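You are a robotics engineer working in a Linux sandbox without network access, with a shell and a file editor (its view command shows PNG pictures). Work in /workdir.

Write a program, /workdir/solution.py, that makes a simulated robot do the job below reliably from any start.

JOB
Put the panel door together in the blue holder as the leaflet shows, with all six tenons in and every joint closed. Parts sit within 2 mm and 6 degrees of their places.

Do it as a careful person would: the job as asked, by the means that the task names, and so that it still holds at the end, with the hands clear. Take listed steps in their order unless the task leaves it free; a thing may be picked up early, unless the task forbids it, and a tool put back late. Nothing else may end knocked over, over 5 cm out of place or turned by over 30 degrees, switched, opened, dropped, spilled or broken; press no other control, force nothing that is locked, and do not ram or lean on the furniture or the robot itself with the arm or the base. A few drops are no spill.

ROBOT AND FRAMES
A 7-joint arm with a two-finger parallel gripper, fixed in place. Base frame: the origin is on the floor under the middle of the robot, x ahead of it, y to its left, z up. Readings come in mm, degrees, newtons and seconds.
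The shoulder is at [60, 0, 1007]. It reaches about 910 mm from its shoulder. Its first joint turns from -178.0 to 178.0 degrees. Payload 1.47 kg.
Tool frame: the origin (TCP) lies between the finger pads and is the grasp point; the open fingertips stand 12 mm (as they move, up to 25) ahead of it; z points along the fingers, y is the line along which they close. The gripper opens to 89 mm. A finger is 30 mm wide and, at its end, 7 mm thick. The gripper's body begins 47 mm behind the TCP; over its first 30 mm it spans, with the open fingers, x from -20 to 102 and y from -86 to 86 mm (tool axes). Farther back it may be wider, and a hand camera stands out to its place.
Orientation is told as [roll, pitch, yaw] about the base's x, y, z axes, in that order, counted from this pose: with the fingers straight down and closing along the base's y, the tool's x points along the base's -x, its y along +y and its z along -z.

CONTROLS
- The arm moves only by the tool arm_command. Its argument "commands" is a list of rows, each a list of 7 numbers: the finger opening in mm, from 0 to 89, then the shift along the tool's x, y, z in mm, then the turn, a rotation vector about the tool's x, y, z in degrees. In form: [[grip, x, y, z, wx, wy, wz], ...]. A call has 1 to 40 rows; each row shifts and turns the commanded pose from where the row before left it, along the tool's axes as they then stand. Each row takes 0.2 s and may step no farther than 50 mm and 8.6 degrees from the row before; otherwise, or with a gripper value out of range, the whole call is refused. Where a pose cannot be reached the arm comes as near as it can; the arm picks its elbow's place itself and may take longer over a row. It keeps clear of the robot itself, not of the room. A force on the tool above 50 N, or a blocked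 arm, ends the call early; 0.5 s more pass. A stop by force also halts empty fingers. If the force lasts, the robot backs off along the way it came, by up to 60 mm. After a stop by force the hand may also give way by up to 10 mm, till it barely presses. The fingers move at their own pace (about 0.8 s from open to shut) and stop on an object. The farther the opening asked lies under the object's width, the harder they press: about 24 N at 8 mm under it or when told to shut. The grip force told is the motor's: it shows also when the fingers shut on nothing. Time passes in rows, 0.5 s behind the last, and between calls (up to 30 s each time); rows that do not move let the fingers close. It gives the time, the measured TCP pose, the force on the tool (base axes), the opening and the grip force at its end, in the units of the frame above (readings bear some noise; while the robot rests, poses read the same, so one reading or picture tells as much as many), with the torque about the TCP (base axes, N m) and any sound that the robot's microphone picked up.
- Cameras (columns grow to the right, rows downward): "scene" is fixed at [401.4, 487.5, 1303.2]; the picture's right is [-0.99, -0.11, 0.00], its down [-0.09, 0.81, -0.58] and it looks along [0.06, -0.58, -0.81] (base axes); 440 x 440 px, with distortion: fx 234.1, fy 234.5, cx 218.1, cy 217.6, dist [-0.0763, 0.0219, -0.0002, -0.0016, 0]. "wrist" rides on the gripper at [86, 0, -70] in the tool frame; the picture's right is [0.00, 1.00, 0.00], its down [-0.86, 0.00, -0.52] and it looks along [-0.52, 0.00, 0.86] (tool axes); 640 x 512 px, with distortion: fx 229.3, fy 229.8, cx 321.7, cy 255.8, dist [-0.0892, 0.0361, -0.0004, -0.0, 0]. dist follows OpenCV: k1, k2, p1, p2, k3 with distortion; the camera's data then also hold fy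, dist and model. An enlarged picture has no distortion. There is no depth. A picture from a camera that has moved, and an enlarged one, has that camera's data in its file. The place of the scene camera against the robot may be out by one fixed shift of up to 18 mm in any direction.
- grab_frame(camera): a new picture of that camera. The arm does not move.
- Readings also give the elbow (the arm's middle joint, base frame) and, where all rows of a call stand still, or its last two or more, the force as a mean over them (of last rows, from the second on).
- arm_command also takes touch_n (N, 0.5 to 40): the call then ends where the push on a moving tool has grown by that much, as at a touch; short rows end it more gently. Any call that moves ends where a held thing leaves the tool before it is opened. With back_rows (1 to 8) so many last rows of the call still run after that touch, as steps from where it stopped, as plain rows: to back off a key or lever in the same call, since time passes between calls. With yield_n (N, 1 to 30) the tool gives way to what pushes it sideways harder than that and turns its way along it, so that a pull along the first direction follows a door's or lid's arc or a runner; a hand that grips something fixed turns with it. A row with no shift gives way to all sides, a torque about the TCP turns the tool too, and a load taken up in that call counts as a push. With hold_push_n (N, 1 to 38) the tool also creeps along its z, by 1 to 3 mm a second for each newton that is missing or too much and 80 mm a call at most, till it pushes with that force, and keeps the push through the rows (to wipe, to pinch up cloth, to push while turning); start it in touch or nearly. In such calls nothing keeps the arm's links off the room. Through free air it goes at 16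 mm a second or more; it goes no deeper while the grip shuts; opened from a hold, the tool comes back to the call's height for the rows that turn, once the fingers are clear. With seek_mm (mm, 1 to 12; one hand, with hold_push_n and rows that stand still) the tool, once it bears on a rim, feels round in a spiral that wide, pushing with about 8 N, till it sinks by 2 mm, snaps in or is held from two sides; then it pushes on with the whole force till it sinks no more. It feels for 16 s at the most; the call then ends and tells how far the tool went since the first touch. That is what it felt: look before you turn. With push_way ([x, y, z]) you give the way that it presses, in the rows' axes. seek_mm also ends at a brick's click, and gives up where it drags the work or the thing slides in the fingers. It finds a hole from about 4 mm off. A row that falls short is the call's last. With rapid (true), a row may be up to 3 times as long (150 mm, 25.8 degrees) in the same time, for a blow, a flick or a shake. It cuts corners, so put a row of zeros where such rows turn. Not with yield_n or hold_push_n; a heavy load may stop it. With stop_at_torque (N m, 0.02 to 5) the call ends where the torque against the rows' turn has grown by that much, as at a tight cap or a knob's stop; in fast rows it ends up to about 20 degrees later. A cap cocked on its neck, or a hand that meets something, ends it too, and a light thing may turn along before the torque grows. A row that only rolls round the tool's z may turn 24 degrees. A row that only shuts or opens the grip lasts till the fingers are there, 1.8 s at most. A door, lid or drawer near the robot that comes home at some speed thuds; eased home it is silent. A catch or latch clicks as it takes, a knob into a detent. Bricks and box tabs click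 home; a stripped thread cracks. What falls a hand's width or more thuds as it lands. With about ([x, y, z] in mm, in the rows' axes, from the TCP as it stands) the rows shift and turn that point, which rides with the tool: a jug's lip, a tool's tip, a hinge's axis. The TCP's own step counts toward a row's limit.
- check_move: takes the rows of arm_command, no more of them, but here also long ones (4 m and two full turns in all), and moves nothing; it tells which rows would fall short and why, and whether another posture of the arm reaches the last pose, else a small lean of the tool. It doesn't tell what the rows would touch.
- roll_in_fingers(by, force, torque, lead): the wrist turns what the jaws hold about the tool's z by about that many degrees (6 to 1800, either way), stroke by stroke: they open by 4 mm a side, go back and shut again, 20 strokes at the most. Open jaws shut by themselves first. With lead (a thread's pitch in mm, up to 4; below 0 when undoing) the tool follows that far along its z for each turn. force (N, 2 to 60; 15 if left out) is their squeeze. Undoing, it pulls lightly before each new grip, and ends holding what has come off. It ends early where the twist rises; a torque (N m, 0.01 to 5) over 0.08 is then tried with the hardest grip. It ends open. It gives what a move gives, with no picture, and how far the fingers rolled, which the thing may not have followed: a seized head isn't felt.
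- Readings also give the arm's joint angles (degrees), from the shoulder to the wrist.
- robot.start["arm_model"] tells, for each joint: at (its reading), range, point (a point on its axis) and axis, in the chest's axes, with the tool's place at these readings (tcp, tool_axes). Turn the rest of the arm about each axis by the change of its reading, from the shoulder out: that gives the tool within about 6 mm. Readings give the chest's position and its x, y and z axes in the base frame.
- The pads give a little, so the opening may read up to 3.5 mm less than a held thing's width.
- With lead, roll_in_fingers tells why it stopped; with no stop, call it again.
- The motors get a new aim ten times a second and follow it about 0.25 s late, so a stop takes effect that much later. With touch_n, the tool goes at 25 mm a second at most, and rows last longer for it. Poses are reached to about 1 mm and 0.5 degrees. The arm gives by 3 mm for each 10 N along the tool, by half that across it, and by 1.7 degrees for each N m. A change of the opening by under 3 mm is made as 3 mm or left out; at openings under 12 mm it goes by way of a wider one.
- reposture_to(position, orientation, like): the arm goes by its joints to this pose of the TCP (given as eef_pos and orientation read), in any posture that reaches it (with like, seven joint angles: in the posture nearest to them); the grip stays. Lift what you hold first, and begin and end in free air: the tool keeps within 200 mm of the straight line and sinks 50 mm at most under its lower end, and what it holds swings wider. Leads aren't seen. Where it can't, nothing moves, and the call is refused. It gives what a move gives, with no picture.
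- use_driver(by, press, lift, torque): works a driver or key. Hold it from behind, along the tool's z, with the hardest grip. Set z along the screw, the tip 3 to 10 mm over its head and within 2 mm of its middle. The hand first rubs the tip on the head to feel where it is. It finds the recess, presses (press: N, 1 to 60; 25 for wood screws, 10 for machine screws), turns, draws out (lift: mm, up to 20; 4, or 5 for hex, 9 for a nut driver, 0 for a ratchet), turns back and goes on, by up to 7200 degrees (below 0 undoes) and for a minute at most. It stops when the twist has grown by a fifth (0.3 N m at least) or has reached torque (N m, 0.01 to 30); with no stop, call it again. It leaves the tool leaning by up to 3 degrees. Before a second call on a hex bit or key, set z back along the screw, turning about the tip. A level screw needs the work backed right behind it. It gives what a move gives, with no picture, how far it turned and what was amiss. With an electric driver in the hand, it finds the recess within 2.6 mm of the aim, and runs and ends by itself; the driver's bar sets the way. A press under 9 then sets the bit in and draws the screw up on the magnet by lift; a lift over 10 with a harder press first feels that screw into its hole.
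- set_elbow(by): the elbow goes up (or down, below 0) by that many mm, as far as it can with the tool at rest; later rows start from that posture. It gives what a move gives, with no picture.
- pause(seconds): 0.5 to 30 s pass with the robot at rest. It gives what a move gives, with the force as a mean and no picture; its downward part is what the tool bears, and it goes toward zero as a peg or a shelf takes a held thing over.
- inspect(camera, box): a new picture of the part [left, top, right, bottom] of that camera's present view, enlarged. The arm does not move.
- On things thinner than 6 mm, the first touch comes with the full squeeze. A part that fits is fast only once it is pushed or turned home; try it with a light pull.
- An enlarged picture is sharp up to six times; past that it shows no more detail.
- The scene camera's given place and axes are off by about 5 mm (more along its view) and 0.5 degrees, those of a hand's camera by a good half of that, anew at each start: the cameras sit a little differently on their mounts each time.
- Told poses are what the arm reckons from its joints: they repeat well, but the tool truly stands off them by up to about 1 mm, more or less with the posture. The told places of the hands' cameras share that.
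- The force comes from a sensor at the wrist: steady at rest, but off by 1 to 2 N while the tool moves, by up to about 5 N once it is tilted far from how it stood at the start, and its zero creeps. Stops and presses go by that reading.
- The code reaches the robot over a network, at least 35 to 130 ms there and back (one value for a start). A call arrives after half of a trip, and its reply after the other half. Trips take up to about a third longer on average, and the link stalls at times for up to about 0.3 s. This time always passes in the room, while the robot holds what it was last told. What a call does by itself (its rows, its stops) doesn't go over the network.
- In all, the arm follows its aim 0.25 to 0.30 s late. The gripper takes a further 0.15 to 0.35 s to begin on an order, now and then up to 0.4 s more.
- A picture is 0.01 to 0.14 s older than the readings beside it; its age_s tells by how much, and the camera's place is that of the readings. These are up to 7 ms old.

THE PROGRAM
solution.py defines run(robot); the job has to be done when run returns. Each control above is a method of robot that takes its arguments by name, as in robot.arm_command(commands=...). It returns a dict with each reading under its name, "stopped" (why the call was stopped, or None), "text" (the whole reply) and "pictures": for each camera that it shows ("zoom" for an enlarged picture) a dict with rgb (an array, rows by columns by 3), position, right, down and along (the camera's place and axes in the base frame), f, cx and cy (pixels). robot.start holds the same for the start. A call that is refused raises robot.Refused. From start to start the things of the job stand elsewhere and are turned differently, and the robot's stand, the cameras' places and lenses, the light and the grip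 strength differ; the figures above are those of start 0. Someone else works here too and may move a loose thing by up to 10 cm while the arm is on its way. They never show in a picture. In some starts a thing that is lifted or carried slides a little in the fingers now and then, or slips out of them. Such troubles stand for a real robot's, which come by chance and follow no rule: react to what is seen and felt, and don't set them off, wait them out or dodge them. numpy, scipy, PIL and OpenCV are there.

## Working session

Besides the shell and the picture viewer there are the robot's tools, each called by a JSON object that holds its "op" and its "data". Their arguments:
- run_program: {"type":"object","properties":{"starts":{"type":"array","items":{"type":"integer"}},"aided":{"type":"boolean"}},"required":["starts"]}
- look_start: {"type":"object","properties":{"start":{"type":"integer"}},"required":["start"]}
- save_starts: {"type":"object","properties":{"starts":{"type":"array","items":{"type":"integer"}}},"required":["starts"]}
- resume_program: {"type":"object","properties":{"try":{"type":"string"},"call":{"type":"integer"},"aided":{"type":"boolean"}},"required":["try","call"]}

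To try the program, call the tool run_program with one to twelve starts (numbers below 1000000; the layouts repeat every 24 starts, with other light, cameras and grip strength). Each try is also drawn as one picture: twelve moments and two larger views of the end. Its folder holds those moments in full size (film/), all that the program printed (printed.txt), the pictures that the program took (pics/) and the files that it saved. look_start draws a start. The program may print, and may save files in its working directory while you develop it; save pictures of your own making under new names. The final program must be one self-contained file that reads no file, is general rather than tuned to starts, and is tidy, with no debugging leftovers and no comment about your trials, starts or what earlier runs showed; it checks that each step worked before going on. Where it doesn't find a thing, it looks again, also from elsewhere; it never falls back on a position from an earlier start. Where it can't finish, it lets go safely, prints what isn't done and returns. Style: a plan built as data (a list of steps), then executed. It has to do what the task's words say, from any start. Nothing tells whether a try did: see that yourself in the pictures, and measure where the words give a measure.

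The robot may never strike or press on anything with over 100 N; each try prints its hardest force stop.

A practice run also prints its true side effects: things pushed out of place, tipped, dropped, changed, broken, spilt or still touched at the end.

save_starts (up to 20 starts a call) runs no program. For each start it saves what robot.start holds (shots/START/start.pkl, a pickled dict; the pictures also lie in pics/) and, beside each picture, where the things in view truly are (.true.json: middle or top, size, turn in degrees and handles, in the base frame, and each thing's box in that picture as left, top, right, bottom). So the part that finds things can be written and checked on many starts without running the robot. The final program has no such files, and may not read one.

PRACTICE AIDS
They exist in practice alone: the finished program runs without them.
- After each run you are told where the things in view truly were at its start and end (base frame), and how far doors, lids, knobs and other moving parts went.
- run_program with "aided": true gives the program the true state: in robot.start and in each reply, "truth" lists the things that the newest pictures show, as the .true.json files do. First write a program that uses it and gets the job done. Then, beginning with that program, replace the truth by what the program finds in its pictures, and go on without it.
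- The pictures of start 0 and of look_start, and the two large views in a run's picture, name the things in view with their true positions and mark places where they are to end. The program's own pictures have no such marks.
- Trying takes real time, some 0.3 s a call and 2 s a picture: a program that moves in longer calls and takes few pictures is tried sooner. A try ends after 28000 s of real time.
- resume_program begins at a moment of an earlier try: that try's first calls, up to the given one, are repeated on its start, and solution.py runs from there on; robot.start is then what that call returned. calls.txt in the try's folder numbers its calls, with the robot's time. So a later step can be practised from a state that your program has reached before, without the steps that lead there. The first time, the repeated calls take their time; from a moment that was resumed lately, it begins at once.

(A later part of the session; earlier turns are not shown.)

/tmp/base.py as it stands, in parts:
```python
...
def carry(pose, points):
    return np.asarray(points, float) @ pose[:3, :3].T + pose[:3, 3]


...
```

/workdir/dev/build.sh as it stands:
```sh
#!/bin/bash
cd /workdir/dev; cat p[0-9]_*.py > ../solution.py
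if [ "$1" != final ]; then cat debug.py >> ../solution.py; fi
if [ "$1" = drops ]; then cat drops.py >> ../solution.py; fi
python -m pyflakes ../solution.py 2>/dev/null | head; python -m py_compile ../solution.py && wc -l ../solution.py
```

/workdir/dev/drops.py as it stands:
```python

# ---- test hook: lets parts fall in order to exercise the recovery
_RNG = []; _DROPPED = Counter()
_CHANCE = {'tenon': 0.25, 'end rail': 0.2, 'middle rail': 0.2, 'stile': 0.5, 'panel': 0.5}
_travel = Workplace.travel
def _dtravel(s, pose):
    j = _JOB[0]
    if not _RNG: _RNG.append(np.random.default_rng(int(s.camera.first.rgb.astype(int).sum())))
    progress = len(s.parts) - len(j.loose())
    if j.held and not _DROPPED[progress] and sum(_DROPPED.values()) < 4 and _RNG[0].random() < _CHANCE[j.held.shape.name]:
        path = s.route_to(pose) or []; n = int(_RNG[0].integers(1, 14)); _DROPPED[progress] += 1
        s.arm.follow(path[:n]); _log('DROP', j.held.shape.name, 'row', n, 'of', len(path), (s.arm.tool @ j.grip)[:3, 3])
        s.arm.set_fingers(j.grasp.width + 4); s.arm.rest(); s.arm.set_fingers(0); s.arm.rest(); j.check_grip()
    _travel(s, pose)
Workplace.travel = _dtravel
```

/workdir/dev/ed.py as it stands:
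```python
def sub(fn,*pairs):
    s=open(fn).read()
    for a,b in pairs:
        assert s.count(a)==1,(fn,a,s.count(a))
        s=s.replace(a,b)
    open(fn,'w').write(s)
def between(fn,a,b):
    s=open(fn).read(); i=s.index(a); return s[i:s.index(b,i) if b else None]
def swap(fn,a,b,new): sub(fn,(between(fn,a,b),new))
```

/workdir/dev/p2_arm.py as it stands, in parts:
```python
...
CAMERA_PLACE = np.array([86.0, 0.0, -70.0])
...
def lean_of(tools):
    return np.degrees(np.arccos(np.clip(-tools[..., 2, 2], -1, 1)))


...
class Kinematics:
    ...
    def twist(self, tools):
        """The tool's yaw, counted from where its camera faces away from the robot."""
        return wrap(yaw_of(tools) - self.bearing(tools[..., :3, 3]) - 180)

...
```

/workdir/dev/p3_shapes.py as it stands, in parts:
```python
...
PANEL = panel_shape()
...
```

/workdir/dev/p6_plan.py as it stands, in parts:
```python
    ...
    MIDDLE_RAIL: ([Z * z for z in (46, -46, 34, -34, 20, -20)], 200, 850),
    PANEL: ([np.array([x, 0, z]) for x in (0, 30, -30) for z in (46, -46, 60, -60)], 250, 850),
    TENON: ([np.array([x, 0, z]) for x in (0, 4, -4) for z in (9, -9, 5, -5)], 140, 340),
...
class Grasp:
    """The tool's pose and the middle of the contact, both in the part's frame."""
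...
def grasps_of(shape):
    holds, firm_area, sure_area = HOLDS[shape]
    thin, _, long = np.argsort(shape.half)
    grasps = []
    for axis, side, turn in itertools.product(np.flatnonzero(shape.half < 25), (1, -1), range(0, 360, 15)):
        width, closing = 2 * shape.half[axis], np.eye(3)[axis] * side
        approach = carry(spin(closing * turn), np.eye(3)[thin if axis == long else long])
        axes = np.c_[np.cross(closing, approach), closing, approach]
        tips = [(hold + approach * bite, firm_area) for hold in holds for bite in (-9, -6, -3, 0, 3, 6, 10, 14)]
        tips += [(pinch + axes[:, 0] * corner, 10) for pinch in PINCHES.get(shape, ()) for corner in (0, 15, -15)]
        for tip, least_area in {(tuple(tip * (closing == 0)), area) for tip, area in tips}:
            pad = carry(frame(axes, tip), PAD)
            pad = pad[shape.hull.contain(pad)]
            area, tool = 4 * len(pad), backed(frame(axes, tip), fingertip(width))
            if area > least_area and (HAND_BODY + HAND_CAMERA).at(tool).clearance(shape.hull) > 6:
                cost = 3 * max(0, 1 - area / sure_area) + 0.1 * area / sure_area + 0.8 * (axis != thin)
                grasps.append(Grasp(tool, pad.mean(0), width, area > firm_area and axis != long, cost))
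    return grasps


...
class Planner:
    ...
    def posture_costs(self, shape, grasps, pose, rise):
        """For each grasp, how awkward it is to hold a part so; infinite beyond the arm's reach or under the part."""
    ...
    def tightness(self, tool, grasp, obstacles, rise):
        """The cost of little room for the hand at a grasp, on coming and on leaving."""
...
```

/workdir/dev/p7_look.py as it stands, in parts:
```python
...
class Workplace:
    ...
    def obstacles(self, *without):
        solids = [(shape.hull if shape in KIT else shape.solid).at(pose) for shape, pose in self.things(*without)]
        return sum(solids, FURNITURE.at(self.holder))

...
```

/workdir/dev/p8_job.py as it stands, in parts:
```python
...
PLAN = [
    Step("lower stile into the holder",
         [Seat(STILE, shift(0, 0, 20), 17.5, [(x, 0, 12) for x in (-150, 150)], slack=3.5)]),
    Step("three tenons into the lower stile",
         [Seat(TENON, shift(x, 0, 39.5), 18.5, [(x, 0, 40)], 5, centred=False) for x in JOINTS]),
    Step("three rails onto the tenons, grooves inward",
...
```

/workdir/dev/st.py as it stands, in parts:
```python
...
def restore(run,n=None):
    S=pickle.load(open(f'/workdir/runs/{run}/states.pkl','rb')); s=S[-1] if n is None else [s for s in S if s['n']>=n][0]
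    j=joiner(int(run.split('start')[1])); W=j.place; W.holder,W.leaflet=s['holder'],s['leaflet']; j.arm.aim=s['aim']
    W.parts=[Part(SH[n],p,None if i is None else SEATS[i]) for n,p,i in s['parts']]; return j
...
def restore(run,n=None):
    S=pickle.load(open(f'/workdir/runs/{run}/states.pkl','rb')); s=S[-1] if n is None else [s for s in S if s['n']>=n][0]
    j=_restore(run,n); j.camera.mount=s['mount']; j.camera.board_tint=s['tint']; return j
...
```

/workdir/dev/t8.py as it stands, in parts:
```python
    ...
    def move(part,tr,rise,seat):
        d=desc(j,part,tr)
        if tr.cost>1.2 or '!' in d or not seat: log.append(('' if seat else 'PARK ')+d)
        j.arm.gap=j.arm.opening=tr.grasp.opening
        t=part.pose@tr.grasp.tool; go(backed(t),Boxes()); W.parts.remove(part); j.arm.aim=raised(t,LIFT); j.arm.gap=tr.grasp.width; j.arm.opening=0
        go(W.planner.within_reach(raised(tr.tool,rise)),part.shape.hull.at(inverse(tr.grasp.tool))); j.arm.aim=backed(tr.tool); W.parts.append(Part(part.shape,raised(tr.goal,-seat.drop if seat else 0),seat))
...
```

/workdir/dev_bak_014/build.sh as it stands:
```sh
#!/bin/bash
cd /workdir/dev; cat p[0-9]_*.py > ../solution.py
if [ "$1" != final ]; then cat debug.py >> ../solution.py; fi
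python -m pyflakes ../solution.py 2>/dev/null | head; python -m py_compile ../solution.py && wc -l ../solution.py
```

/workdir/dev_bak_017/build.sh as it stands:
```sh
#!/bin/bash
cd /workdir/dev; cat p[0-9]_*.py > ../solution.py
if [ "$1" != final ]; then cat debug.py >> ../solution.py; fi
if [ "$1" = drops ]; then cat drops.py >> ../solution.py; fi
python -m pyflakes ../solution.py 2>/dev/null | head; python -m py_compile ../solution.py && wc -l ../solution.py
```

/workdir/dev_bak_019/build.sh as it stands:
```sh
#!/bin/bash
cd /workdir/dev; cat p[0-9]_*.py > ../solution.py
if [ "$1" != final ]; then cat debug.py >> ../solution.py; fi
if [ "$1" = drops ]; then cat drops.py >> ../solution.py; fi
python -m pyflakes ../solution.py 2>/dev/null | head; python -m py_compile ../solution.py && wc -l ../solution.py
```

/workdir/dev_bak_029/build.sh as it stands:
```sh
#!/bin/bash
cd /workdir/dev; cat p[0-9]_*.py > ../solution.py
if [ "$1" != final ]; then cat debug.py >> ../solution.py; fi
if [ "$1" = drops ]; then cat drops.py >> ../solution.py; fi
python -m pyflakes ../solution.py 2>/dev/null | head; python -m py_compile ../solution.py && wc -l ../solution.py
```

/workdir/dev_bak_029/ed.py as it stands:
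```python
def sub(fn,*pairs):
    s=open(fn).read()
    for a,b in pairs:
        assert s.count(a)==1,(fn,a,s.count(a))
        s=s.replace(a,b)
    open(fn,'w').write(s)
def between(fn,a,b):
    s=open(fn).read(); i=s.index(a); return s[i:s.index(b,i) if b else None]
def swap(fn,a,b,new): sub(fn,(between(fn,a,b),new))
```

View /tmp/m.png

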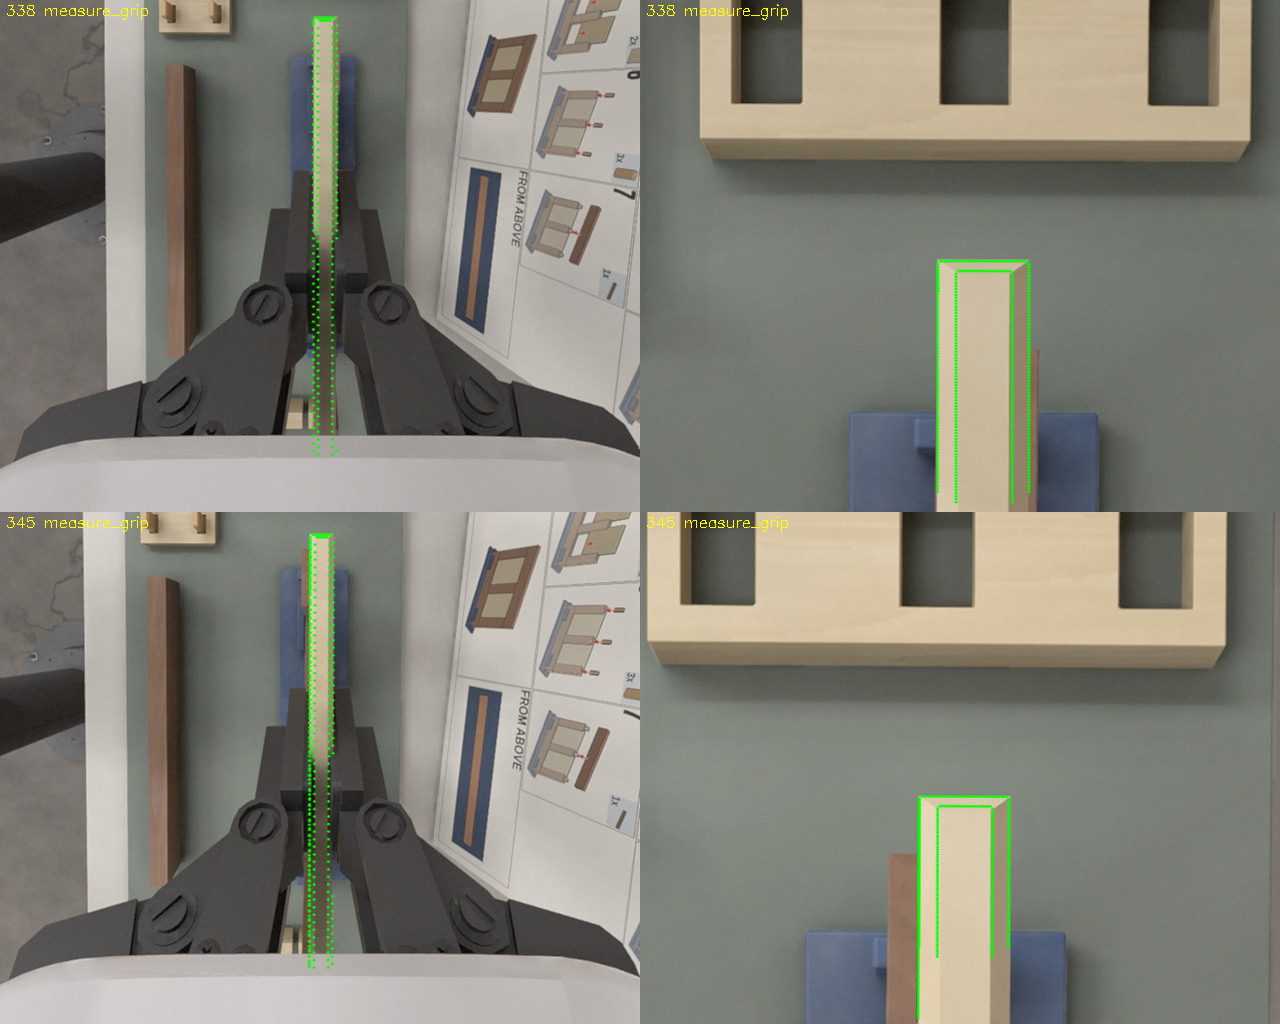

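```bash
cd /workdir/dev; export PYTHONPATH=.:$PYTHONPATH; cat > t23.py <<'E'
import re,glob,collections
C=collections.defaultdict(list)
for d in sorted(glob.glob('/workdir/runs/0[23]*_start*')):
    if d.split('/')[-1]<'022': continue
    try: L=open(d+'/log.txt').read()
    except: continue
    for m in re.finditer(r'FIT panel@[^\n]*lean (\d+)/(\d+) cost [\d.]+ \[([^\]]*)\]\n(.*?)(?= FIT | PARK |STOCK|$)',L,re.S):
        e=re.findall(r'enters (\w+)',m[4])
        if e: C[(int(m[2]),int(abs(float(m[3].split()[0]))//10))].append(e.count('False'))
for k,v in sorted(C.items()): print(k,len(v),[x for x in v if x])
E
python t23.py; cat > t24.py <<'E'
from st import *
j=restore('031_start145',322); P=j.planner
seat=PLAN[3].seats[0]; goal=j.place.holder@seat.pose; obs=j.place.obstacles()
G=grasps_of(PANEL); 
for sym in PANEL.symmetries[:1]:
    c=P.posture_costs(PANEL,G,goal@sym,140)
    rows=set()
    for g,k in zip(G,c):
        if np.isfinite(k) and g.width==6 and g.cost+k<2.2 and P.tightness(goal@sym@g.tool,g,obs,140)<np.inf:
            rows.add((round(g.cost+k,1),int(lean_of(goal@sym@g.tool).round()),int(g.contact[0]),int(g.contact[2]),tuple(carry(g.tool,CAMERA_PLACE).round().astype(int).tolist()),int(P.kinematics.twist(goal@sym@g.tool))))
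    for r in sorted(rows)[:25]: print(r)
E
python t24.py
```

```text
(0, 0) 76 [2]
(0, 3) 5 [12]
(15, 0) 1 []
(30, 0) 11 [2, 12, 12]
(30, 2) 7 []
(45, 1) 2 [12, 2]
(np.float64(1.0), 30, 2, 50, (-34, 0, 159), 76)
(np.float64(1.0), 30, 4, 52, (-32, 0, 163), 77)
(np.float64(1.1), 30, 6, 55, (-30, 0, 166), 77)
(np.float64(1.2), 30, 7, 56, (-29, 0, 169), 77)
(np.float64(1.3), 30, -27, 50, (-64, 0, 159), 74)
(np.float64(1.3), 30, -25, 52, (-62, 0, 163), 74)
(np.float64(1.3), 30, -23, 55, (-60, 0, 166), 74)
(np.float64(1.3), 30, -22, 56, (-59, 0, 169), 74)
(np.float64(1.5), 30, 8, 57, (-27, 0, 171), 77)
(np.float64(1.6), 30, -21, 57, (-57, 0, 171), 74)
(np.float64(1.6), 30, 1, 58, (-34, 0, 173), 76)
(np.float64(1.6), 30, 1, 58, (115, 0, 87), -103)
(np.float64(1.8), 30, 9, 59, (-26, 0, 174), 77)
(np.float64(1.8), 30, 9, 59, (123, 0, 88), -102)
(np.float64(1.9), 30, -28, 58, (-64, 0, 173), 74)
(np.float64(1.9), 30, -20, 59, (-56, 0, 174), 75)
(np.float64(2.0), 30, -28, 58, (85, 0, 87), -105)
(np.float64(2.0), 30, -20, 59, (93, 0, 88), -104)
(np.float64(2.0), 30, 3, 60, (-32, 0, 177), 77)
(np.float64(2.0), 30, 31, 58, (-4, 0, 173), 79)
(np.float64(2.0), 30, 31, 58, (145, 0, 87), -100)
(np.float64(2.0), 45, 9, 53, (2, 0, 170), 77)
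(np.float64(2.0), 45, 11, 55, (4, 0, 172), 77)
(np.float64(2.1), 30, 3, 60, (117, 0, 91), -102)
(np.float64(2.1), 30, 10, 60, (-24, 0, 176), 77)
```

```bash
cd /workdir/dev; export PYTHONPATH=.:$PYTHONPATH; cat > e_.py <<'E'
from ed import *
sub('p6_plan.py',('for x in (0, 30, -30) for z in (46, -46, 60, -60)','for x in (0, 30, -30, 39, -39) for z in (46, -46, 60, -60)'),
('''                grasps.append(Grasp(tool, pad.mean(0)''','''                # How a panel is turned in the fingers shows only if the camera sees down its side.
                if shape is PANEL:
                    cost += 0.12 * np.clip(shape.half[0] + 6 - abs(carry(tool, CAMERA_PLACE)[0]), 0, 12)
                grasps.append(Grasp(tool, pad.mean(0)'''))
E
python e_.py; python t24.py | head -5; cat > t25.py <<'E'
src=open('t8.py').read().replace("if tr.cost>1.2 or '!' in d or not seat:","if part.shape is PANEL: log.append(str(carry(tr.grasp.tool,CAMERA_PLACE).round()[::2]))\n        if part.shape is PANEL:")
exec(src)
E
(python t25.py 0 1 2 3 4 5 6 7 8 9 10 11 > /tmp/a.txt 2>&1 &) ; python t25.py 12 13 14 15 16 17 18 19 20 21 22 23 > /tmp/b.txt 2>&1; sleep 12; cat /tmp/a.txt /tmp/b.txt | cut -c1-170
```

```text
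(np.float64(1.6), 30, 1, 58, (115, 0, 87), -103)
(np.float64(1.7), 30, -27, 50, (-64, 0, 159), 74)
(np.float64(1.8), 30, 9, 59, (123, 0, 88), -102)
(np.float64(1.9), 30, -25, 52, (-62, 0, 163), 74)
(np.float64(2.0), 30, -28, 58, (85, 0, 87), -105)
0 18s [ 62. 163.] | pan[25 53] w6 l30/30 t-65/87 c2.5 | [ 62. 163.] | pan[25 53] w6 l30/30 t-69/74 c2.5
1 10s [ 62. 163.] | pan[25 53] w6 l30/30 t-65/87 c2.5 | [ 62. 163.] | pan[25 53] w6 l30/30 t-69/74 c2.5
2 11s [ 86. 131.] | pan[ 0 54] w6 l2/0 t-49/83 c0.3 | [ 86. 131.] | pan[ 0 54] w6 l2/0 t-55/-79 c0.3
3 12s [ 86. 131.] | pan[ 0 54] w6 l2/0 t-57/-85 c0.3 | [ 86. 131.] | pan[ 0 54] w6 l2/0 t-62/79 c0.3
4 8s [ 86. 131.] | pan[ 0 54] w6 l2/0 t-72/78 c0.3 | [ 86. 131.] | pan[ 0 54] w6 l2/0 t-75/62 c0.3
5 13s [ 86. 131.] | pan[ 0 54] w6 l2/0 t-62/89 c0.3 | [ 86. 131.] | pan[ 0 54] w6 l2/0 t-67/74 c0.3
6 12s [ 86. 131.] | pan[ 0 54] w6 l2/0 t-60/-85 c0.3 | [ 86. 131.] | pan[ 0 54] w6 l2/0 t-64/79 c0.3
7 10s [ 86. 131.] | pan[ 0 54] w6 l2/0 t-64/89 c0.3 | [ 86. 131.] | pan[ 0 54] w6 l2/0 t-68/75 c0.3
8 10s [ 62. 163.] | pan[25 53] w6 l30/30 t-65/87 c2.5 | [ 62. 163.] | pan[25 53] w6 l30/30 t-69/74 c2.5
9 14s [ 86. 131.] | pan[ 0 54] w6 l2/0 t-55/84 c0.3 | [ 86. 131.] | pan[ 0 54] w6 l2/0 t-60/-80 c0.3
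10 11s [ 86. 131.] | pan[ 0 54] w6 l2/0 t-65/83 c0.3 | [ 86. 131.] | pan[ 0 54] w6 l2/0 t-70/67 c0.3
11 10s [ 86. 131.] | pan[ 0 54] w6 l2/0 t-70/84 c0.3 | [ 86. 131.] | pan[ 0 54] w6 l2/0 t-73/70 c0.3
12 17s [ 86. 131.] | pan[ 0 54] w6 l2/0 t-57/-85 c0.3 | [ 86. 131.] | pan[ 0 54] w6 l2/0 t-62/79 c0.3
13 8s [ 86. 131.] | pan[ 0 54] w6 l2/0 t-65/83 c0.3 | [ 86. 131.] | pan[ 0 54] w6 l2/0 t-70/67 c0.3
14 10s [ 86. 131.] | pan[ 0 54] w6 l2/0 t-60/-85 c0.3 | [ 86. 131.] | pan[ 0 54] w6 l2/0 t-64/79 c0.3
15 12s [ 86. 131.] | pan[ 0 54] w6 l2/0 t-49/83 c0.3 | [ 86. 131.] | pan[ 0 54] w6 l2/0 t-55/-79 c0.3
16 12s [ 86. 131.] | pan[ 0 54] w6 l2/0 t-65/83 c0.3 | [ 86. 131.] | pan[ 0 54] w6 l2/0 t-70/67 c0.3
17 11s [ 86. 131.] | pan[ 0 54] w6 l2/0 t-55/84 c0.3 | [ 86. 131.] | pan[ 0 54] w6 l2/0 t-60/-80 c0.3
18 10s [ 86. 131.] | pan[ 0 54] w6 l2/0 t-55/84 c0.3 | [ 86. 131.] | pan[ 0 54] w6 l2/0 t-60/-80 c0.3
19 11s [ 86. 131.] | pan[ 0 54] w6 l2/0 t-62/89 c0.3 | [ 86. 131.] | pan[ 0 54] w6 l2/0 t-67/74 c0.3
20 11s [ 86. 131.] | pan[ 0 54] w6 l2/0 t-57/-85 c0.3 | [ 86. 131.] | pan[ 0 54] w6 l2/0 t-62/79 c0.3
21 10s [ 86. 131.] | pan[ 0 54] w6 l2/0 t-65/83 c0.3 | [ 86. 131.] | pan[ 0 54] w6 l2/0 t-70/67 c0.3
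22 11s [ 86. 131.] | pan[ 0 54] w6 l2/0 t-59/89 c0.3 | [ 86. 131.] | pan[ 0 54] w6 l2/0 t-64/72 c0.3
23 9s [ 86. 131.] | pan[ 0 54] w6 l2/0 t-74/79 c0.3 | [ 86. 131.] | pan[ 0 54] w6 l2/0 t-77/64 c0.3
```

```bash
cd /workdir/dev; export PYTHONPATH=.:$PYTHONPATH; cat > e_.py <<'E'
from ed import *
sub('p6_plan.py',('for x in (0, 30, -30, 39, -39) for z','for x in (0, 30, -30) for z'))
E
python e_.py; sed -n 1,60p p1_geom.py; ./build.sh final; python - <<'E'
import ast,re,collections
src=open('/workdir/solution.py').read(); t=ast.parse(src)
names=[n.name for n in ast.walk(t) if isinstance(n,(ast.FunctionDef,ast.ClassDef))]
names+=[x.id for n in t.body if isinstance(n,ast.Assign) for tg in n.targets for x in ast.walk(tg) if isinstance(x,ast.Name)]
names+=[a.asname or a.name for n in t.body if isinstance(n,(ast.Import,ast.ImportFrom)) for a in n.names]
print([n for n in names if len(re.findall(r'\b'+n+r'\b',src))<2])
attrs={n.attr for n in ast.walk(t) if isinstance(n,ast.Attribute) and isinstance(n.ctx,ast.Store)}
loads={n.attr for n in ast.walk(t) if isinstance(n,ast.Attribute) and isinstance(n.ctx,ast.Load)}
print(attrs-loads)
for f in ast.walk(t):
    if isinstance(f,ast.FunctionDef):
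        st={n.id for n in ast.walk(f) if isinstance(n,ast.Name) and isinstance(n.ctx,ast.Store)}|{a.arg for a in f.args.args}
        ld={n.id for n in ast.walk(f) if isinstance(n,ast.Name) and isinstance(n.ctx,ast.Load)}
        if st-ld-{'_','self','cls'}: print(f.name,st-ld-{'_','self'})
E
```

```text
"""Assembles a frame-and-panel door in its holder, in the order of the leaflet.

Every part is found with the wrist camera by fitting its edges, and is measured
again in the fingers before it is joined. Lengths are in mm, angles in degrees,
and poses are 4x4 matrices. In a part's own frame x runs along the door, y
through it and z upwards.
"""
import itertools
from collections import Counter
from dataclasses import dataclass
from functools import cache, cached_property, partial

import cv2
import numpy as np
from scipy import ndimage
from scipy.sparse.csgraph import connected_components
from scipy.spatial import cKDTree
from scipy.spatial.transform import Rotation


class Setback(Exception):
    """A step did not work out; it may be tried again."""


# ---------------------------------------------------------------- geometry

X, Y, Z = np.eye(3)
CORNERS = np.array(list(itertools.product((-1, 1), repeat=3)), float)


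def frame(axes=None, origin=(0, 0, 0)):
    pose = np.eye(4)
    if axes is not None:
        pose[:3, :3] = axes
    pose[:3, 3] = origin
    return pose


def shift(*offset):
    return frame(None, np.ravel(offset))


def spin(rotation_vector):
    return frame(cv2.Rodrigues(np.radians(np.array(rotation_vector, float)))[0])


def nudge(change):
    """The pose for three shifts followed by a rotation vector."""
    return shift(change[:3]) @ spin(change[3:6])


def inverse(pose):
    return frame(pose[:3, :3].T, -pose[:3, :3].T @ pose[:3, 3])


def difference(first, second):
    """The nudge, in the first pose's axes, that leads to the second."""
    step = inverse(first) @ second
    return np.r_[step[:3, 3], Rotation.from_matrix(step[:3, :3]).as_rotvec(degrees=True)]

2115 ../solution.py
['run', '__add__']
set()
```

```bash
cd /workdir/dev; ./build.sh; cp -r /workdir/dev /workdir/dev_bak_031; df -h /workdir | tail -1
```

```text
2228 ../solution.py
/dev/vda        252G  9.9G   72G  13% /
```

{"op": "run_program", "data": {"starts": [143,144,169,152,146,147,148,149,150,151,163,164], "aided": false}}

```text
start 143: the program ran to its end; ended at 691 s after 389 calls; force stops 0; side effects: none; picture: runs/032_start143/film.png
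truly, at the start (base frame, mm): door stile middle [510.0, 180.0, 769.0], turned -90.0 degrees; door stile middle [435.0, 180.0, 769.0], turned -90.0 degrees; end rail middle [695.0, 235.0, 811.0], turned 69.0 degrees; middle rail middle [667.0, 549.0, 811.0], turned -90.0 degrees; end rail middle [585.0, 535.0, 811.0], turned 43.0 degrees; loose tenon middle [420.0, 515.0, 767.0], turned -90.0 degrees; loose tenon middle [420.0, 465.0, 767.0], turned -90.0 degrees; loose tenon middle [420.0, 415.0, 767.0], turned -90.0 degrees; loose tenon middle [475.0, 515.0, 767.0], turned -90.0 degrees; loose tenon middle [475.0, 465.0, 767.0], turned -90.0 degrees; loose tenon middle [475.0, 415.0, 767.0], turned -90.0 degrees; door panel middle [482.0, -120.0, 818.0], turned -90.0 degrees; door panel middle [582.0, -120.0, 818.0], turned -90.0 degrees; door parts board middle [545.0, 180.0, 755.0], turned -90.0 degrees
truly, at the end (base frame, mm): door stile middle [605.0, 180.0, 779.0], turned -90.0 degrees; door stile middle [606.0, 179.0, 944.0], turned -90.0 degrees; end rail middle [605.0, 329.0, 861.0], turned -89.0 degrees; middle rail middle [606.0, 180.0, 861.0], turned -90.0 degrees; end rail middle [606.0, 30.0, 861.0], turned 90.0 degrees; door panel middle [606.0, 104.0, 861.0], turned 90.0 degrees; door panel middle [605.0, 254.0, 861.0], turned 90.0 degrees; door holder middle [605.0, 180.0, 763.0], turned -90.0 degrees; door parts board middle [545.0, 180.0, 755.0], turned -90.0 degrees
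The door is put together.

start 144: the program ran to its end; ended at 776 s after 404 calls; force stops 0; side effects: none; picture: runs/032_start144/film.png
truly, at the start (base frame, mm): door stile middle [605.0, 71.0, 769.0], turned 103.0 degrees; door stile middle [535.0, 80.0, 769.0], turned -90.0 degrees; end rail middle [783.0, 205.0, 811.0], turned -77.0 degrees; middle rail middle [733.0, 318.0, 811.0], turned -34.0 degrees; end rail middle [746.0, 457.0, 811.0], turned -11.0 degrees; loose tenon middle [520.0, 415.0, 767.0], turned -90.0 degrees; loose tenon middle [520.0, 365.0, 767.0], turned -90.0 degrees; loose tenon middle [520.0, 315.0, 767.0], turned -90.0 degrees; loose tenon middle [575.0, 415.0, 767.0], turned -90.0 degrees; loose tenon middle [575.0, 365.0, 767.0], turned -90.0 degrees; loose tenon middle [575.0, 315.0, 767.0], turned -90.0 degrees; door panel middle [582.0, -220.0, 818.0], turned -90.0 degrees; door panel middle [682.0, -220.0, 818.0], turned -90.0 degrees; door parts board middle [645.0, 80.0, 755.0], turned -90.0 degrees
truly, at the end (base frame, mm): door stile middle [705.0, 79.0, 779.0], turned -90.0 degrees; door stile middle [705.0, 79.0, 944.0], turned -90.0 degrees; end rail middle [705.0, -71.0, 861.0], turned 90.0 degrees; middle rail middle [705.0, 79.0, 862.0], turned 90.0 degrees; end rail middle [705.0, 229.0, 861.0], turned -90.0 degrees; door panel middle [705.0, 155.0, 861.0], turned -90.0 degrees; door panel middle [705.0, 4.0, 861.0], turned -90.0 degrees; door holder middle [705.0, 80.0, 763.0], turned -90.0 degrees; door parts board middle [645.0, 80.0, 755.0], turned -90.0 degrees; door leaflet middle [934.0, 26.0, 873.0], turned -90.0 degrees
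The door is put together.

start 169: the program ran to its end; ended at 801 s after 418 calls; force stops 0; side effects: none; picture: runs/032_start169/film.png
truly, at the start (base frame, mm): door stile middle [610.0, 80.0, 769.0], turned -90.0 degrees; door stile middle [535.0, 80.0, 769.0], turned -90.0 degrees; end rail middle [644.0, 448.0, 811.0], turned -19.0 degrees; middle rail middle [750.0, 438.0, 811.0], turned -78.0 degrees; end rail middle [870.0, 351.0, 793.0], turned -5.0 degrees; loose tenon middle [520.0, 415.0, 767.0], turned -90.0 degrees; loose tenon middle [520.0, 365.0, 767.0], turned -90.0 degrees; loose tenon middle [520.0, 315.0, 767.0], turned -90.0 degrees; loose tenon middle [575.0, 415.0, 767.0], turned -90.0 degrees; loose tenon middle [575.0, 365.0, 767.0], turned -90.0 degrees; loose tenon middle [575.0, 315.0, 767.0], turned -90.0 degrees; door panel middle [582.0, -220.0, 818.0], turned -90.0 degrees; door panel middle [682.0, -220.0, 818.0], turned -90.0 degrees; door parts board middle [645.0, 80.0, 755.0], turned -90.0 degrees; door holder middle [705.0, 80.0, 763.0], turned -90.0 degrees
truly, at the end (base frame, mm): door stile middle [705.0, 80.0, 779.0], turned -90.0 degrees; door stile middle [706.0, 79.0, 944.0], turned -90.0 degrees; end rail middle [706.0, 230.0, 861.0], turned -89.0 degrees; middle rail middle [706.0, 79.0, 861.0], turned -91.0 degrees; end rail middle [705.0, -71.0, 861.0], turned 89.0 degrees; door panel middle [705.0, 4.0, 861.0], turned 90.0 degrees; door panel middle [706.0, 155.0, 861.0], turned 90.0 degrees; door parts board middle [645.0, 80.0, 755.0], turned -90.0 degrees; door holder middle [705.0, 80.0, 763.0], turned -90.0 degrees
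The door is put together.

start 152: the program ran to its end; ended at 719 s after 376 calls; force stops 0; side effects: none; picture: runs/032_start152/film.png
truly, at the start (base frame, mm): door stile middle [610.0, 80.0, 769.0], turned -90.0 degrees; door stile middle [535.0, 80.0, 769.0], turned -90.0 degrees; end rail middle [787.0, 130.0, 811.0], turned -148.0 degrees; middle rail middle [752.0, 318.0, 811.0], turned 58.0 degrees; end rail middle [738.0, 437.0, 811.0], turned 13.0 degrees; loose tenon middle [520.0, 415.0, 767.0], turned -90.0 degrees; loose tenon middle [520.0, 365.0, 767.0], turned -90.0 degrees; loose tenon middle [520.0, 315.0, 767.0], turned -90.0 degrees; loose tenon middle [575.0, 415.0, 767.0], turned -90.0 degrees; loose tenon middle [575.0, 365.0, 767.0], turned -90.0 degrees; loose tenon middle [575.0, 315.0, 767.0], turned -90.0 degrees; door panel middle [582.0, -220.0, 818.0], turned -90.0 degrees; door panel middle [682.0, -220.0, 818.0], turned -90.0 degrees
truly, at the end (base frame, mm): door stile middle [705.0, 79.0, 779.0], turned -90.0 degrees; door stile middle [705.0, 79.0, 944.0], turned -90.0 degrees; end rail middle [706.0, 229.0, 861.0], turned -91.0 degrees; middle rail middle [705.0, 79.0, 862.0], turned 90.0 degrees; end rail middle [705.0, -71.0, 861.0], turned 90.0 degrees; door panel middle [705.0, 154.0, 861.0], turned -90.0 degrees; door panel middle [705.0, 4.0, 861.0], turned -90.0 degrees; door parts board middle [645.0, 80.0, 755.0], turned -90.0 degrees; door holder middle [705.0, 80.0, 763.0], turned -90.0 degrees
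The door is put together.

start 146: the program ran to its end; ended at 768 s after 386 calls; force stops 0; side effects: none; picture: runs/032_start146/film.png
truly, at the start (base frame, mm): door stile middle [440.0, -65.0, 769.0], turned -90.0 degrees; door stile middle [385.0, -20.0, 769.0], turned -90.0 degrees; end rail middle [638.0, 6.0, 811.0], turned 88.0 degrees; middle rail middle [645.0, 218.0, 811.0], turned 13.0 degrees; end rail middle [531.0, 336.0, 811.0], turned -112.0 degrees; loose tenon middle [370.0, 265.0, 767.0], turned -90.0 degrees; loose tenon middle [370.0, 215.0, 767.0], turned -90.0 degrees; loose tenon middle [425.0, 315.0, 767.0], turned -90.0 degrees; loose tenon middle [425.0, 265.0, 767.0], turned -90.0 degrees; loose tenon middle [425.0, 215.0, 767.0], turned -90.0 degrees; door panel middle [432.0, -320.0, 818.0], turned -90.0 degrees; door panel middle [532.0, -320.0, 818.0], turned -90.0 degrees; door holder middle [555.0, -20.0, 763.0], turned -90.0 degrees; door parts board middle [495.0, -20.0, 755.0], turned -90.0 degrees; blue t-shirt middle [562.0, -582.0, 758.0], its own corners (two of the hem, then the upper outer ends) [[412.0, -697.0, 742.0], [495.0, -571.0, 765.0], [445.0, -644.0, 746.0], [324.0, -617.0, 747.0]], the middle of its top edge [426.0, -455.0, 742.0], 25% lying open
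truly, at the end (base frame, mm): door stile middle [555.0, -20.0, 779.0], turned -90.0 degrees; door stile middle [555.0, -20.0, 944.0], turned -90.0 degrees; end rail middle [556.0, -170.0, 861.0], turned 90.0 degrees; middle rail middle [555.0, -20.0, 862.0], turned -89.0 degrees; end rail middle [555.0, 130.0, 861.0], turned -90.0 degrees; door panel middle [555.0, 56.0, 861.0], turned 90.0 degrees; door panel middle [555.0, -94.0, 861.0], turned -90.0 degrees; door parts board middle [495.0, -20.0, 755.0], turned -90.0 degrees; door holder middle [555.0, -20.0, 763.0], turned -90.0 degrees; door leaflet middle [793.0, 71.0, 873.0], turned -90.0 degrees
The door is put together.

start 147: the program ran to its end; ended at 768 s after 408 calls; force stops 0; side effects: none; picture: runs/032_start147/film.png
truly, at the start (base frame, mm): door stile middle [510.0, 30.0, 769.0], turned -90.0 degrees; door stile middle [435.0, 30.0, 769.0], turned -90.0 degrees; end rail middle [561.0, 450.0, 802.0], turned 127.0 degrees; middle rail middle [724.0, 386.0, 802.0], turned -87.0 degrees; end rail middle [670.0, 417.0, 811.0], turned 75.0 degrees; loose tenon middle [420.0, 365.0, 767.0], turned -90.0 degrees; loose tenon middle [420.0, 315.0, 767.0], turned -90.0 degrees; loose tenon middle [420.0, 265.0, 767.0], turned -90.0 degrees; loose tenon middle [475.0, 365.0, 767.0], turned -90.0 degrees; loose tenon middle [475.0, 315.0, 767.0], turned -90.0 degrees; loose tenon middle [475.0, 265.0, 767.0], turned -90.0 degrees; door panel middle [482.0, -270.0, 818.0], turned -90.0 degrees; door panel middle [582.0, -270.0, 818.0], turned -90.0 degrees; door parts board middle [545.0, 30.0, 755.0], turned -90.0 degrees; door holder middle [605.0, 30.0, 763.0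], turned -90.0 degrees
truly, at the end (base frame, mm): door stile middle [605.0, 30.0, 779.0], turned -90.0 degrees; door stile middle [605.0, 30.0, 944.0], turned -90.0 degrees; end rail middle [606.0, 179.0, 861.0], turned -89.0 degrees; middle rail middle [605.0, 30.0, 861.0], turned -90.0 degrees; end rail middle [605.0, -120.0, 861.0], turned 90.0 degrees; door panel middle [605.0, -45.0, 861.0], turned -90.0 degrees; door panel middle [605.0, 104.0, 861.0], turned 90.0 degrees; door parts board middle [545.0, 30.0, 755.0], turned -90.0 degrees; door holder middle [605.0, 30.0, 763.0], turned -90.0 degrees
The door is put together.

start 148: the program ran to its end; ended at 713 s after 393 calls; force stops 0; side effects: none; picture: runs/032_start148/film.png
truly, at the start (base frame, mm): door stile middle [467.0, 220.0, 769.0], turned -96.0 degrees; door stile middle [385.0, 180.0, 769.0], turned -90.0 degrees; end rail middle [338.0, 372.0, 811.0], turned 19.0 degrees; middle rail middle [639.0, 432.0, 811.0], turned -15.0 degrees; end rail middle [530.0, 401.0, 811.0], turned 65.0 degrees; loose tenon middle [370.0, 515.0, 767.0], turned -90.0 degrees; loose tenon middle [370.0, 465.0, 767.0], turned -90.0 degrees; loose tenon middle [425.0, 515.0, 767.0], turned -90.0 degrees; loose tenon middle [425.0, 465.0, 767.0], turned -90.0 degrees; loose tenon middle [425.0, 415.0, 767.0], turned -90.0 degrees; door panel middle [432.0, -120.0, 818.0], turned -90.0 degrees; door panel middle [532.0, -120.0, 818.0], turned -90.0 degrees; door parts board middle [495.0, 180.0, 755.0], turned -90.0 degrees; door holder middle [555.0, 180.0, 763.0], turned -90.0 degrees
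truly, at the end (base frame, mm): door stile middle [555.0, 179.0, 779.0], turned -90.0 degrees; door stile middle [555.0, 179.0, 944.0], turned -90.0 degrees; end rail middle [554.0, 29.0, 861.0], turned 90.0 degrees; middle rail middle [555.0, 179.0, 861.0], turned 90.0 degrees; end rail middle [556.0, 330.0, 861.0], turned -90.0 degrees; door panel middle [555.0, 103.0, 861.0], turned 90.0 degrees; door panel middle [555.0, 254.0, 861.0], turned 90.0 degrees; door parts board middle [495.0, 180.0, 755.0], turned -90.0 degrees; door holder middle [555.0, 180.0, 763.0], turned -90.0 degrees; door leaflet middle [796.0, 249.0, 873.0], turned -92.0 degrees
The door is put together.

start 149: the program ran to its end; ended at 773 s after 406 calls; force stops 0; side effects: none; picture: runs/032_start149/film.png
truly, at the start (base frame, mm): door stile middle [510.0, 80.0, 769.0], turned -90.0 degrees; door stile middle [435.0, 80.0, 769.0], turned -90.0 degrees; end rail middle [550.0, 325.0, 811.0], turned -175.0 degrees; middle rail middle [797.0, 430.0, 750.0], turned 104.0 degrees; end rail middle [699.0, 316.0, 811.0], turned -175.0 degrees; loose tenon middle [420.0, 415.0, 767.0], turned -90.0 degrees; loose tenon middle [420.0, 365.0, 767.0], turned -90.0 degrees; loose tenon middle [420.0, 315.0, 767.0], turned -90.0 degrees; loose tenon middle [475.0, 415.0, 767.0], turned -90.0 degrees; loose tenon middle [475.0, 365.0, 767.0], turned -90.0 degrees; loose tenon middle [475.0, 315.0, 767.0], turned -90.0 degrees; door panel middle [482.0, -220.0, 818.0], turned -90.0 degrees; door panel middle [582.0, -220.0, 818.0], turned -90.0 degrees
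truly, at the end (base frame, mm): door stile middle [606.0, 79.0, 779.0], turned -90.0 degrees; door stile middle [606.0, 79.0, 944.0], turned -90.0 degrees; end rail middle [606.0, -71.0, 861.0], turned 89.0 degrees; middle rail middle [606.0, 79.0, 861.0], turned -91.0 degrees; end rail middle [606.0, 228.0, 861.0], turned -90.0 degrees; door panel middle [606.0, 4.0, 861.0], turned 90.0 degrees; door panel middle [606.0, 153.0, 861.0], turned 90.0 degrees; door parts board middle [545.0, 80.0, 755.0], turned -90.0 degrees; door holder middle [605.0, 80.0, 763.0], turned -90.0 degrees
The door is put together.

start 150: the program ran to its end; ended at 1373 s after 688 calls; force stops 0; side effects: none; picture: runs/032_start150/film.png
truly, at the start (base frame, mm): door stile middle [560.0, 30.0, 769.0], turned -90.0 degrees; door stile middle [485.0, 30.0, 769.0], turned -90.0 degrees; end rail middle [482.0, 457.0, 802.0], turned -116.0 degrees; middle rail middle [756.0, 380.0, 811.0], turned 98.0 degrees; end rail middle [832.0, 313.0, 750.0], turned 90.0 degrees; loose tenon middle [470.0, 365.0, 767.0], turned -90.0 degrees; loose tenon middle [470.0, 315.0, 767.0], turned -90.0 degrees; loose tenon middle [470.0, 265.0, 767.0], turned -90.0 degrees; loose tenon middle [525.0, 365.0, 767.0], turned -90.0 degrees; loose tenon middle [525.0, 315.0, 767.0], turned -90.0 degrees; loose tenon middle [525.0, 265.0, 767.0], turned -90.0 degrees; door panel middle [532.0, -270.0, 818.0], turned -90.0 degrees; door panel middle [632.0, -270.0, 818.0], turned -90.0 degrees; door parts board middle [595.0, 30.0, 755.0], turned -90.0 degrees; door holder middle [655.0, 30.0, 763.0], turned -90.0 degrees
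truly, at the end (base frame, mm): door stile middle [655.0, 29.0, 779.0], turned -90.0 degrees; door stile middle [655.0, 29.0, 944.0], turned -90.0 degrees; end rail middle [654.0, -121.0, 861.0], turned 89.0 degrees; middle rail middle [655.0, 29.0, 861.0], turned 89.0 degrees; end rail middle [655.0, 178.0, 861.0], turned -90.0 degrees; door panel middle [655.0, -46.0, 861.0], turned -90.0 degrees; door panel middle [655.0, 103.0, 861.0], turned 90.0 degrees; door parts board middle [595.0, 30.0, 755.0], turned -90.0 degrees; door holder middle [655.0, 30.0, 763.0], turned -90.0 degrees
Setback: the end rail slipped out of the fingers.
Setback: the arm was stopped on its way (stopped in row 4: the held thing left the tool; the commanded pose is now the measured one).
Setback: the end rail slipped out of the fingers.
Setback: the arm was stopped on its way (stopped in row 10: the held thing left the tool; the commanded pose is now the measured one).
Setback: the end rail slipped out of the fingers.
Setback: the arm was stopped on its way (stopped in row 13: the held thing left the tool; the commanded pose is now the measured one).
Setback: the tenon slipped out of the fingers.
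Setback: the arm was stopped on its way (stopped in row 19: the held thing left the tool; the commanded pose is now the measured one).
Setback: the tenon slipped out of the fingers.
Setback: the tenon is not where it was.
The door is put together.

start 151: the program ran to its end; ended at 840 s after 446 calls; force stops 0; side effects: none; picture: runs/032_start151/film.png
truly, at the start (base frame, mm): door stile middle [560.0, 80.0, 769.0], turned -90.0 degrees; door stile middle [485.0, 80.0, 769.0], turned -90.0 degrees; end rail middle [425.0, 498.0, 802.0], turned 64.0 degrees; middle rail middle [712.0, 298.0, 811.0], turned 10.0 degrees; end rail middle [850.0, 340.0, 750.0], turned 77.0 degrees; loose tenon middle [470.0, 415.0, 767.0], turned -90.0 degrees; loose tenon middle [470.0, 365.0, 767.0], turned -90.0 degrees; loose tenon middle [470.0, 315.0, 767.0], turned -90.0 degrees; loose tenon middle [525.0, 415.0, 767.0], turned -90.0 degrees; loose tenon middle [525.0, 365.0, 767.0], turned -90.0 degrees; loose tenon middle [525.0, 315.0, 767.0], turned -90.0 degrees; door panel middle [532.0, -220.0, 818.0], turned -90.0 degrees; door panel middle [632.0, -220.0, 818.0], turned -90.0 degrees; door parts board middle [595.0, 80.0, 755.0], turned -90.0 degrees; door holder middle [655.0, 80.0, 763.0], turned -90.0 degrees
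truly, at the end (base frame, mm): door stile middle [655.0, 80.0, 779.0], turned -90.0 degrees; door stile middle [654.0, 79.0, 944.0], turned -90.0 degrees; end rail middle [655.0, 229.0, 861.0], turned -90.0 degrees; middle rail middle [655.0, 80.0, 861.0], turned 90.0 degrees; end rail middle [655.0, -70.0, 861.0], turned 89.0 degrees; door panel middle [655.0, 5.0, 861.0], turned 90.0 degrees; door panel middle [655.0, 155.0, 861.0], turned 90.0 degrees; door holder middle [655.0, 80.0, 763.0], turned -90.0 degrees; door parts board middle [595.0, 80.0, 755.0], turned -90.0 degrees; door leaflet middle [877.0, 68.0, 873.0], turned -90.0 degrees
The door is put together.

start 163: the program ran to its end; ended at 732 s after 386 calls; force stops 0; side effects: none; picture: runs/032_start163/film.png
truly, at the start (base frame, mm): door stile middle [510.0, 80.0, 769.0], turned -90.0 degrees; door stile middle [435.0, 80.0, 769.0], turned -90.0 degrees; end rail middle [682.0, 223.0, 811.0], turned -42.0 degrees; middle rail middle [736.0, 441.0, 802.0], turned 107.0 degrees; end rail middle [652.0, 435.0, 811.0], turned 107.0 degrees; loose tenon middle [420.0, 415.0, 767.0], turned -90.0 degrees; loose tenon middle [420.0, 365.0, 767.0], turned -90.0 degrees; loose tenon middle [420.0, 315.0, 767.0], turned -90.0 degrees; loose tenon middle [475.0, 415.0, 767.0], turned -90.0 degrees; loose tenon middle [475.0, 365.0, 767.0], turned -90.0 degrees; loose tenon middle [475.0, 315.0, 767.0], turned -90.0 degrees; door panel middle [482.0, -220.0, 818.0], turned -90.0 degrees; door panel middle [582.0, -220.0, 818.0], turned -90.0 degrees; door holder middle [605.0, 80.0, 763.0], turned -90.0 degrees; door parts board middle [545.0, 80.0, 755.0], turned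 -90.0 degrees
truly, at the end (base frame, mm): door stile middle [606.0, 79.0, 779.0], turned -90.0 degrees; door stile middle [606.0, 78.0, 944.0], turned -90.0 degrees; end rail middle [606.0, -71.0, 861.0], turned 90.0 degrees; middle rail middle [606.0, 79.0, 861.0], turned 90.0 degrees; end rail middle [606.0, 228.0, 861.0], turned -90.0 degrees; door panel middle [606.0, 3.0, 861.0], turned 90.0 degrees; door panel middle [606.0, 153.0, 861.0], turned 90.0 degrees; door parts board middle [545.0, 80.0, 755.0], turned -90.0 degrees; door holder middle [605.0, 80.0, 763.0], turned -90.0 degrees
The door is put together.

start 164: the program ran to its end; ended at 873 s after 440 calls; force stops 0; side effects: none; picture: runs/032_start164/film.png
truly, at the start (base frame, mm): door stile middle [519.0, -24.0, 769.0], turned 98.0 degrees; door stile middle [435.0, 30.0, 769.0], turned -90.0 degrees; end rail middle [561.0, 262.0, 811.0], turned 16.0 degrees; middle rail middle [794.0, 413.0, 760.0], turned -179.0 degrees; end rail middle [631.0, 266.0, 811.0], turned 116.0 degrees; loose tenon middle [420.0, 365.0, 767.0], turned -90.0 degrees; loose tenon middle [420.0, 315.0, 767.0], turned -90.0 degrees; loose tenon middle [420.0, 265.0, 767.0], turned -90.0 degrees; loose tenon middle [475.0, 365.0, 767.0], turned -90.0 degrees; loose tenon middle [475.0, 315.0, 767.0], turned -90.0 degrees; loose tenon middle [475.0, 265.0, 767.0], turned -90.0 degrees; door panel middle [482.0, -270.0, 818.0], turned -90.0 degrees; door panel middle [582.0, -270.0, 818.0], turned -90.0 degrees
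truly, at the end (base frame, mm): door stile middle [606.0, 30.0, 779.0], turned -90.0 degrees; door stile middle [605.0, 30.0, 944.0], turned -90.0 degrees; end rail middle [606.0, -120.0, 861.0], turned 90.0 degrees; middle rail middle [606.0, 30.0, 861.0], turned 90.0 degrees; end rail middle [605.0, 180.0, 861.0], turned -90.0 degrees; door panel middle [606.0, -45.0, 861.0], turned -90.0 degrees; door panel middle [606.0, 104.0, 861.0], turned 90.0 degrees; door parts board middle [545.0, 30.0, 755.0], turned -90.0 degrees; door holder middle [605.0, 30.0, 763.0], turned -90.0 degrees
Setback: the arm was stopped on its way (stopped in row 23: the held thing left the tool; the commanded pose is now the measured one).
Setback: the stile slipped out of the fingers.
The door is put together.
```

```bash
cd /workdir/dev; ls; wc -l p*.py; cat build.sh; ls /workdir/runs | tail -30
```

```text
b1.py
b2.py
b3.py
base0.py
build.sh
c1.py
col.py
debug.py
drops.py
e1.py
e2.py
e3.py
e_.py
ed.py
hand_overlay.py
kin0.py
lg.sh
m1.py
mont.py
mounts.pkl
mounts2.pkl
off.py
ov.py
p1_geom.py
p2_arm.py
p3_shapes.py
p4_vision.py
p5_find.py
p6_plan.py
p7_look.py
p8_job.py
pushes.py
st.py
t1.py
t10.py
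t11.py
t12.py
t13.py
t14.py
t15.py
t16.py
t17.py
t18.py
t19.py
t2.py
t20.py
t21.py
t22.py
t23.py
t24.py
t25.py
t3.py
t4.py
t5.py
t6.py
t7.py
t8.py
t9.py
tb.py
truth.py
v1.py
v2.py
v3.py
v4.py
v5.py
v6.py
x1.py
   154 p1_geom.py
   222 p2_arm.py
   144 p3_shapes.py
   248 p4_vision.py
   174 p5_find.py
   264 p6_plan.py
   428 p7_look.py
   481 p8_job.py
    13 pushes.py
  2128 total
#!/bin/bash
cd /workdir/dev; cat p[0-9]_*.py > ../solution.py
if [ "$1" != final ]; then cat debug.py >> ../solution.py; fi
if [ "$1" = drops ]; then cat drops.py >> ../solution.py; fi
python -m pyflakes ../solution.py 2>/dev/null | head; python -m py_compile ../solution.py && wc -l ../solution.py
030_start126
030_start127
030_start128
030_start129
030_start130
030_start131
031_start132
031_start133
031_start134
031_start135
031_start136
031_start137
031_start138
031_start139
031_start140
031_start141
031_start142
031_start145
032_start143
032_start144
032_start146
032_start147
032_start148
032_start149
032_start150
032_start151
032_start152
032_start163
032_start164
032_start169
```

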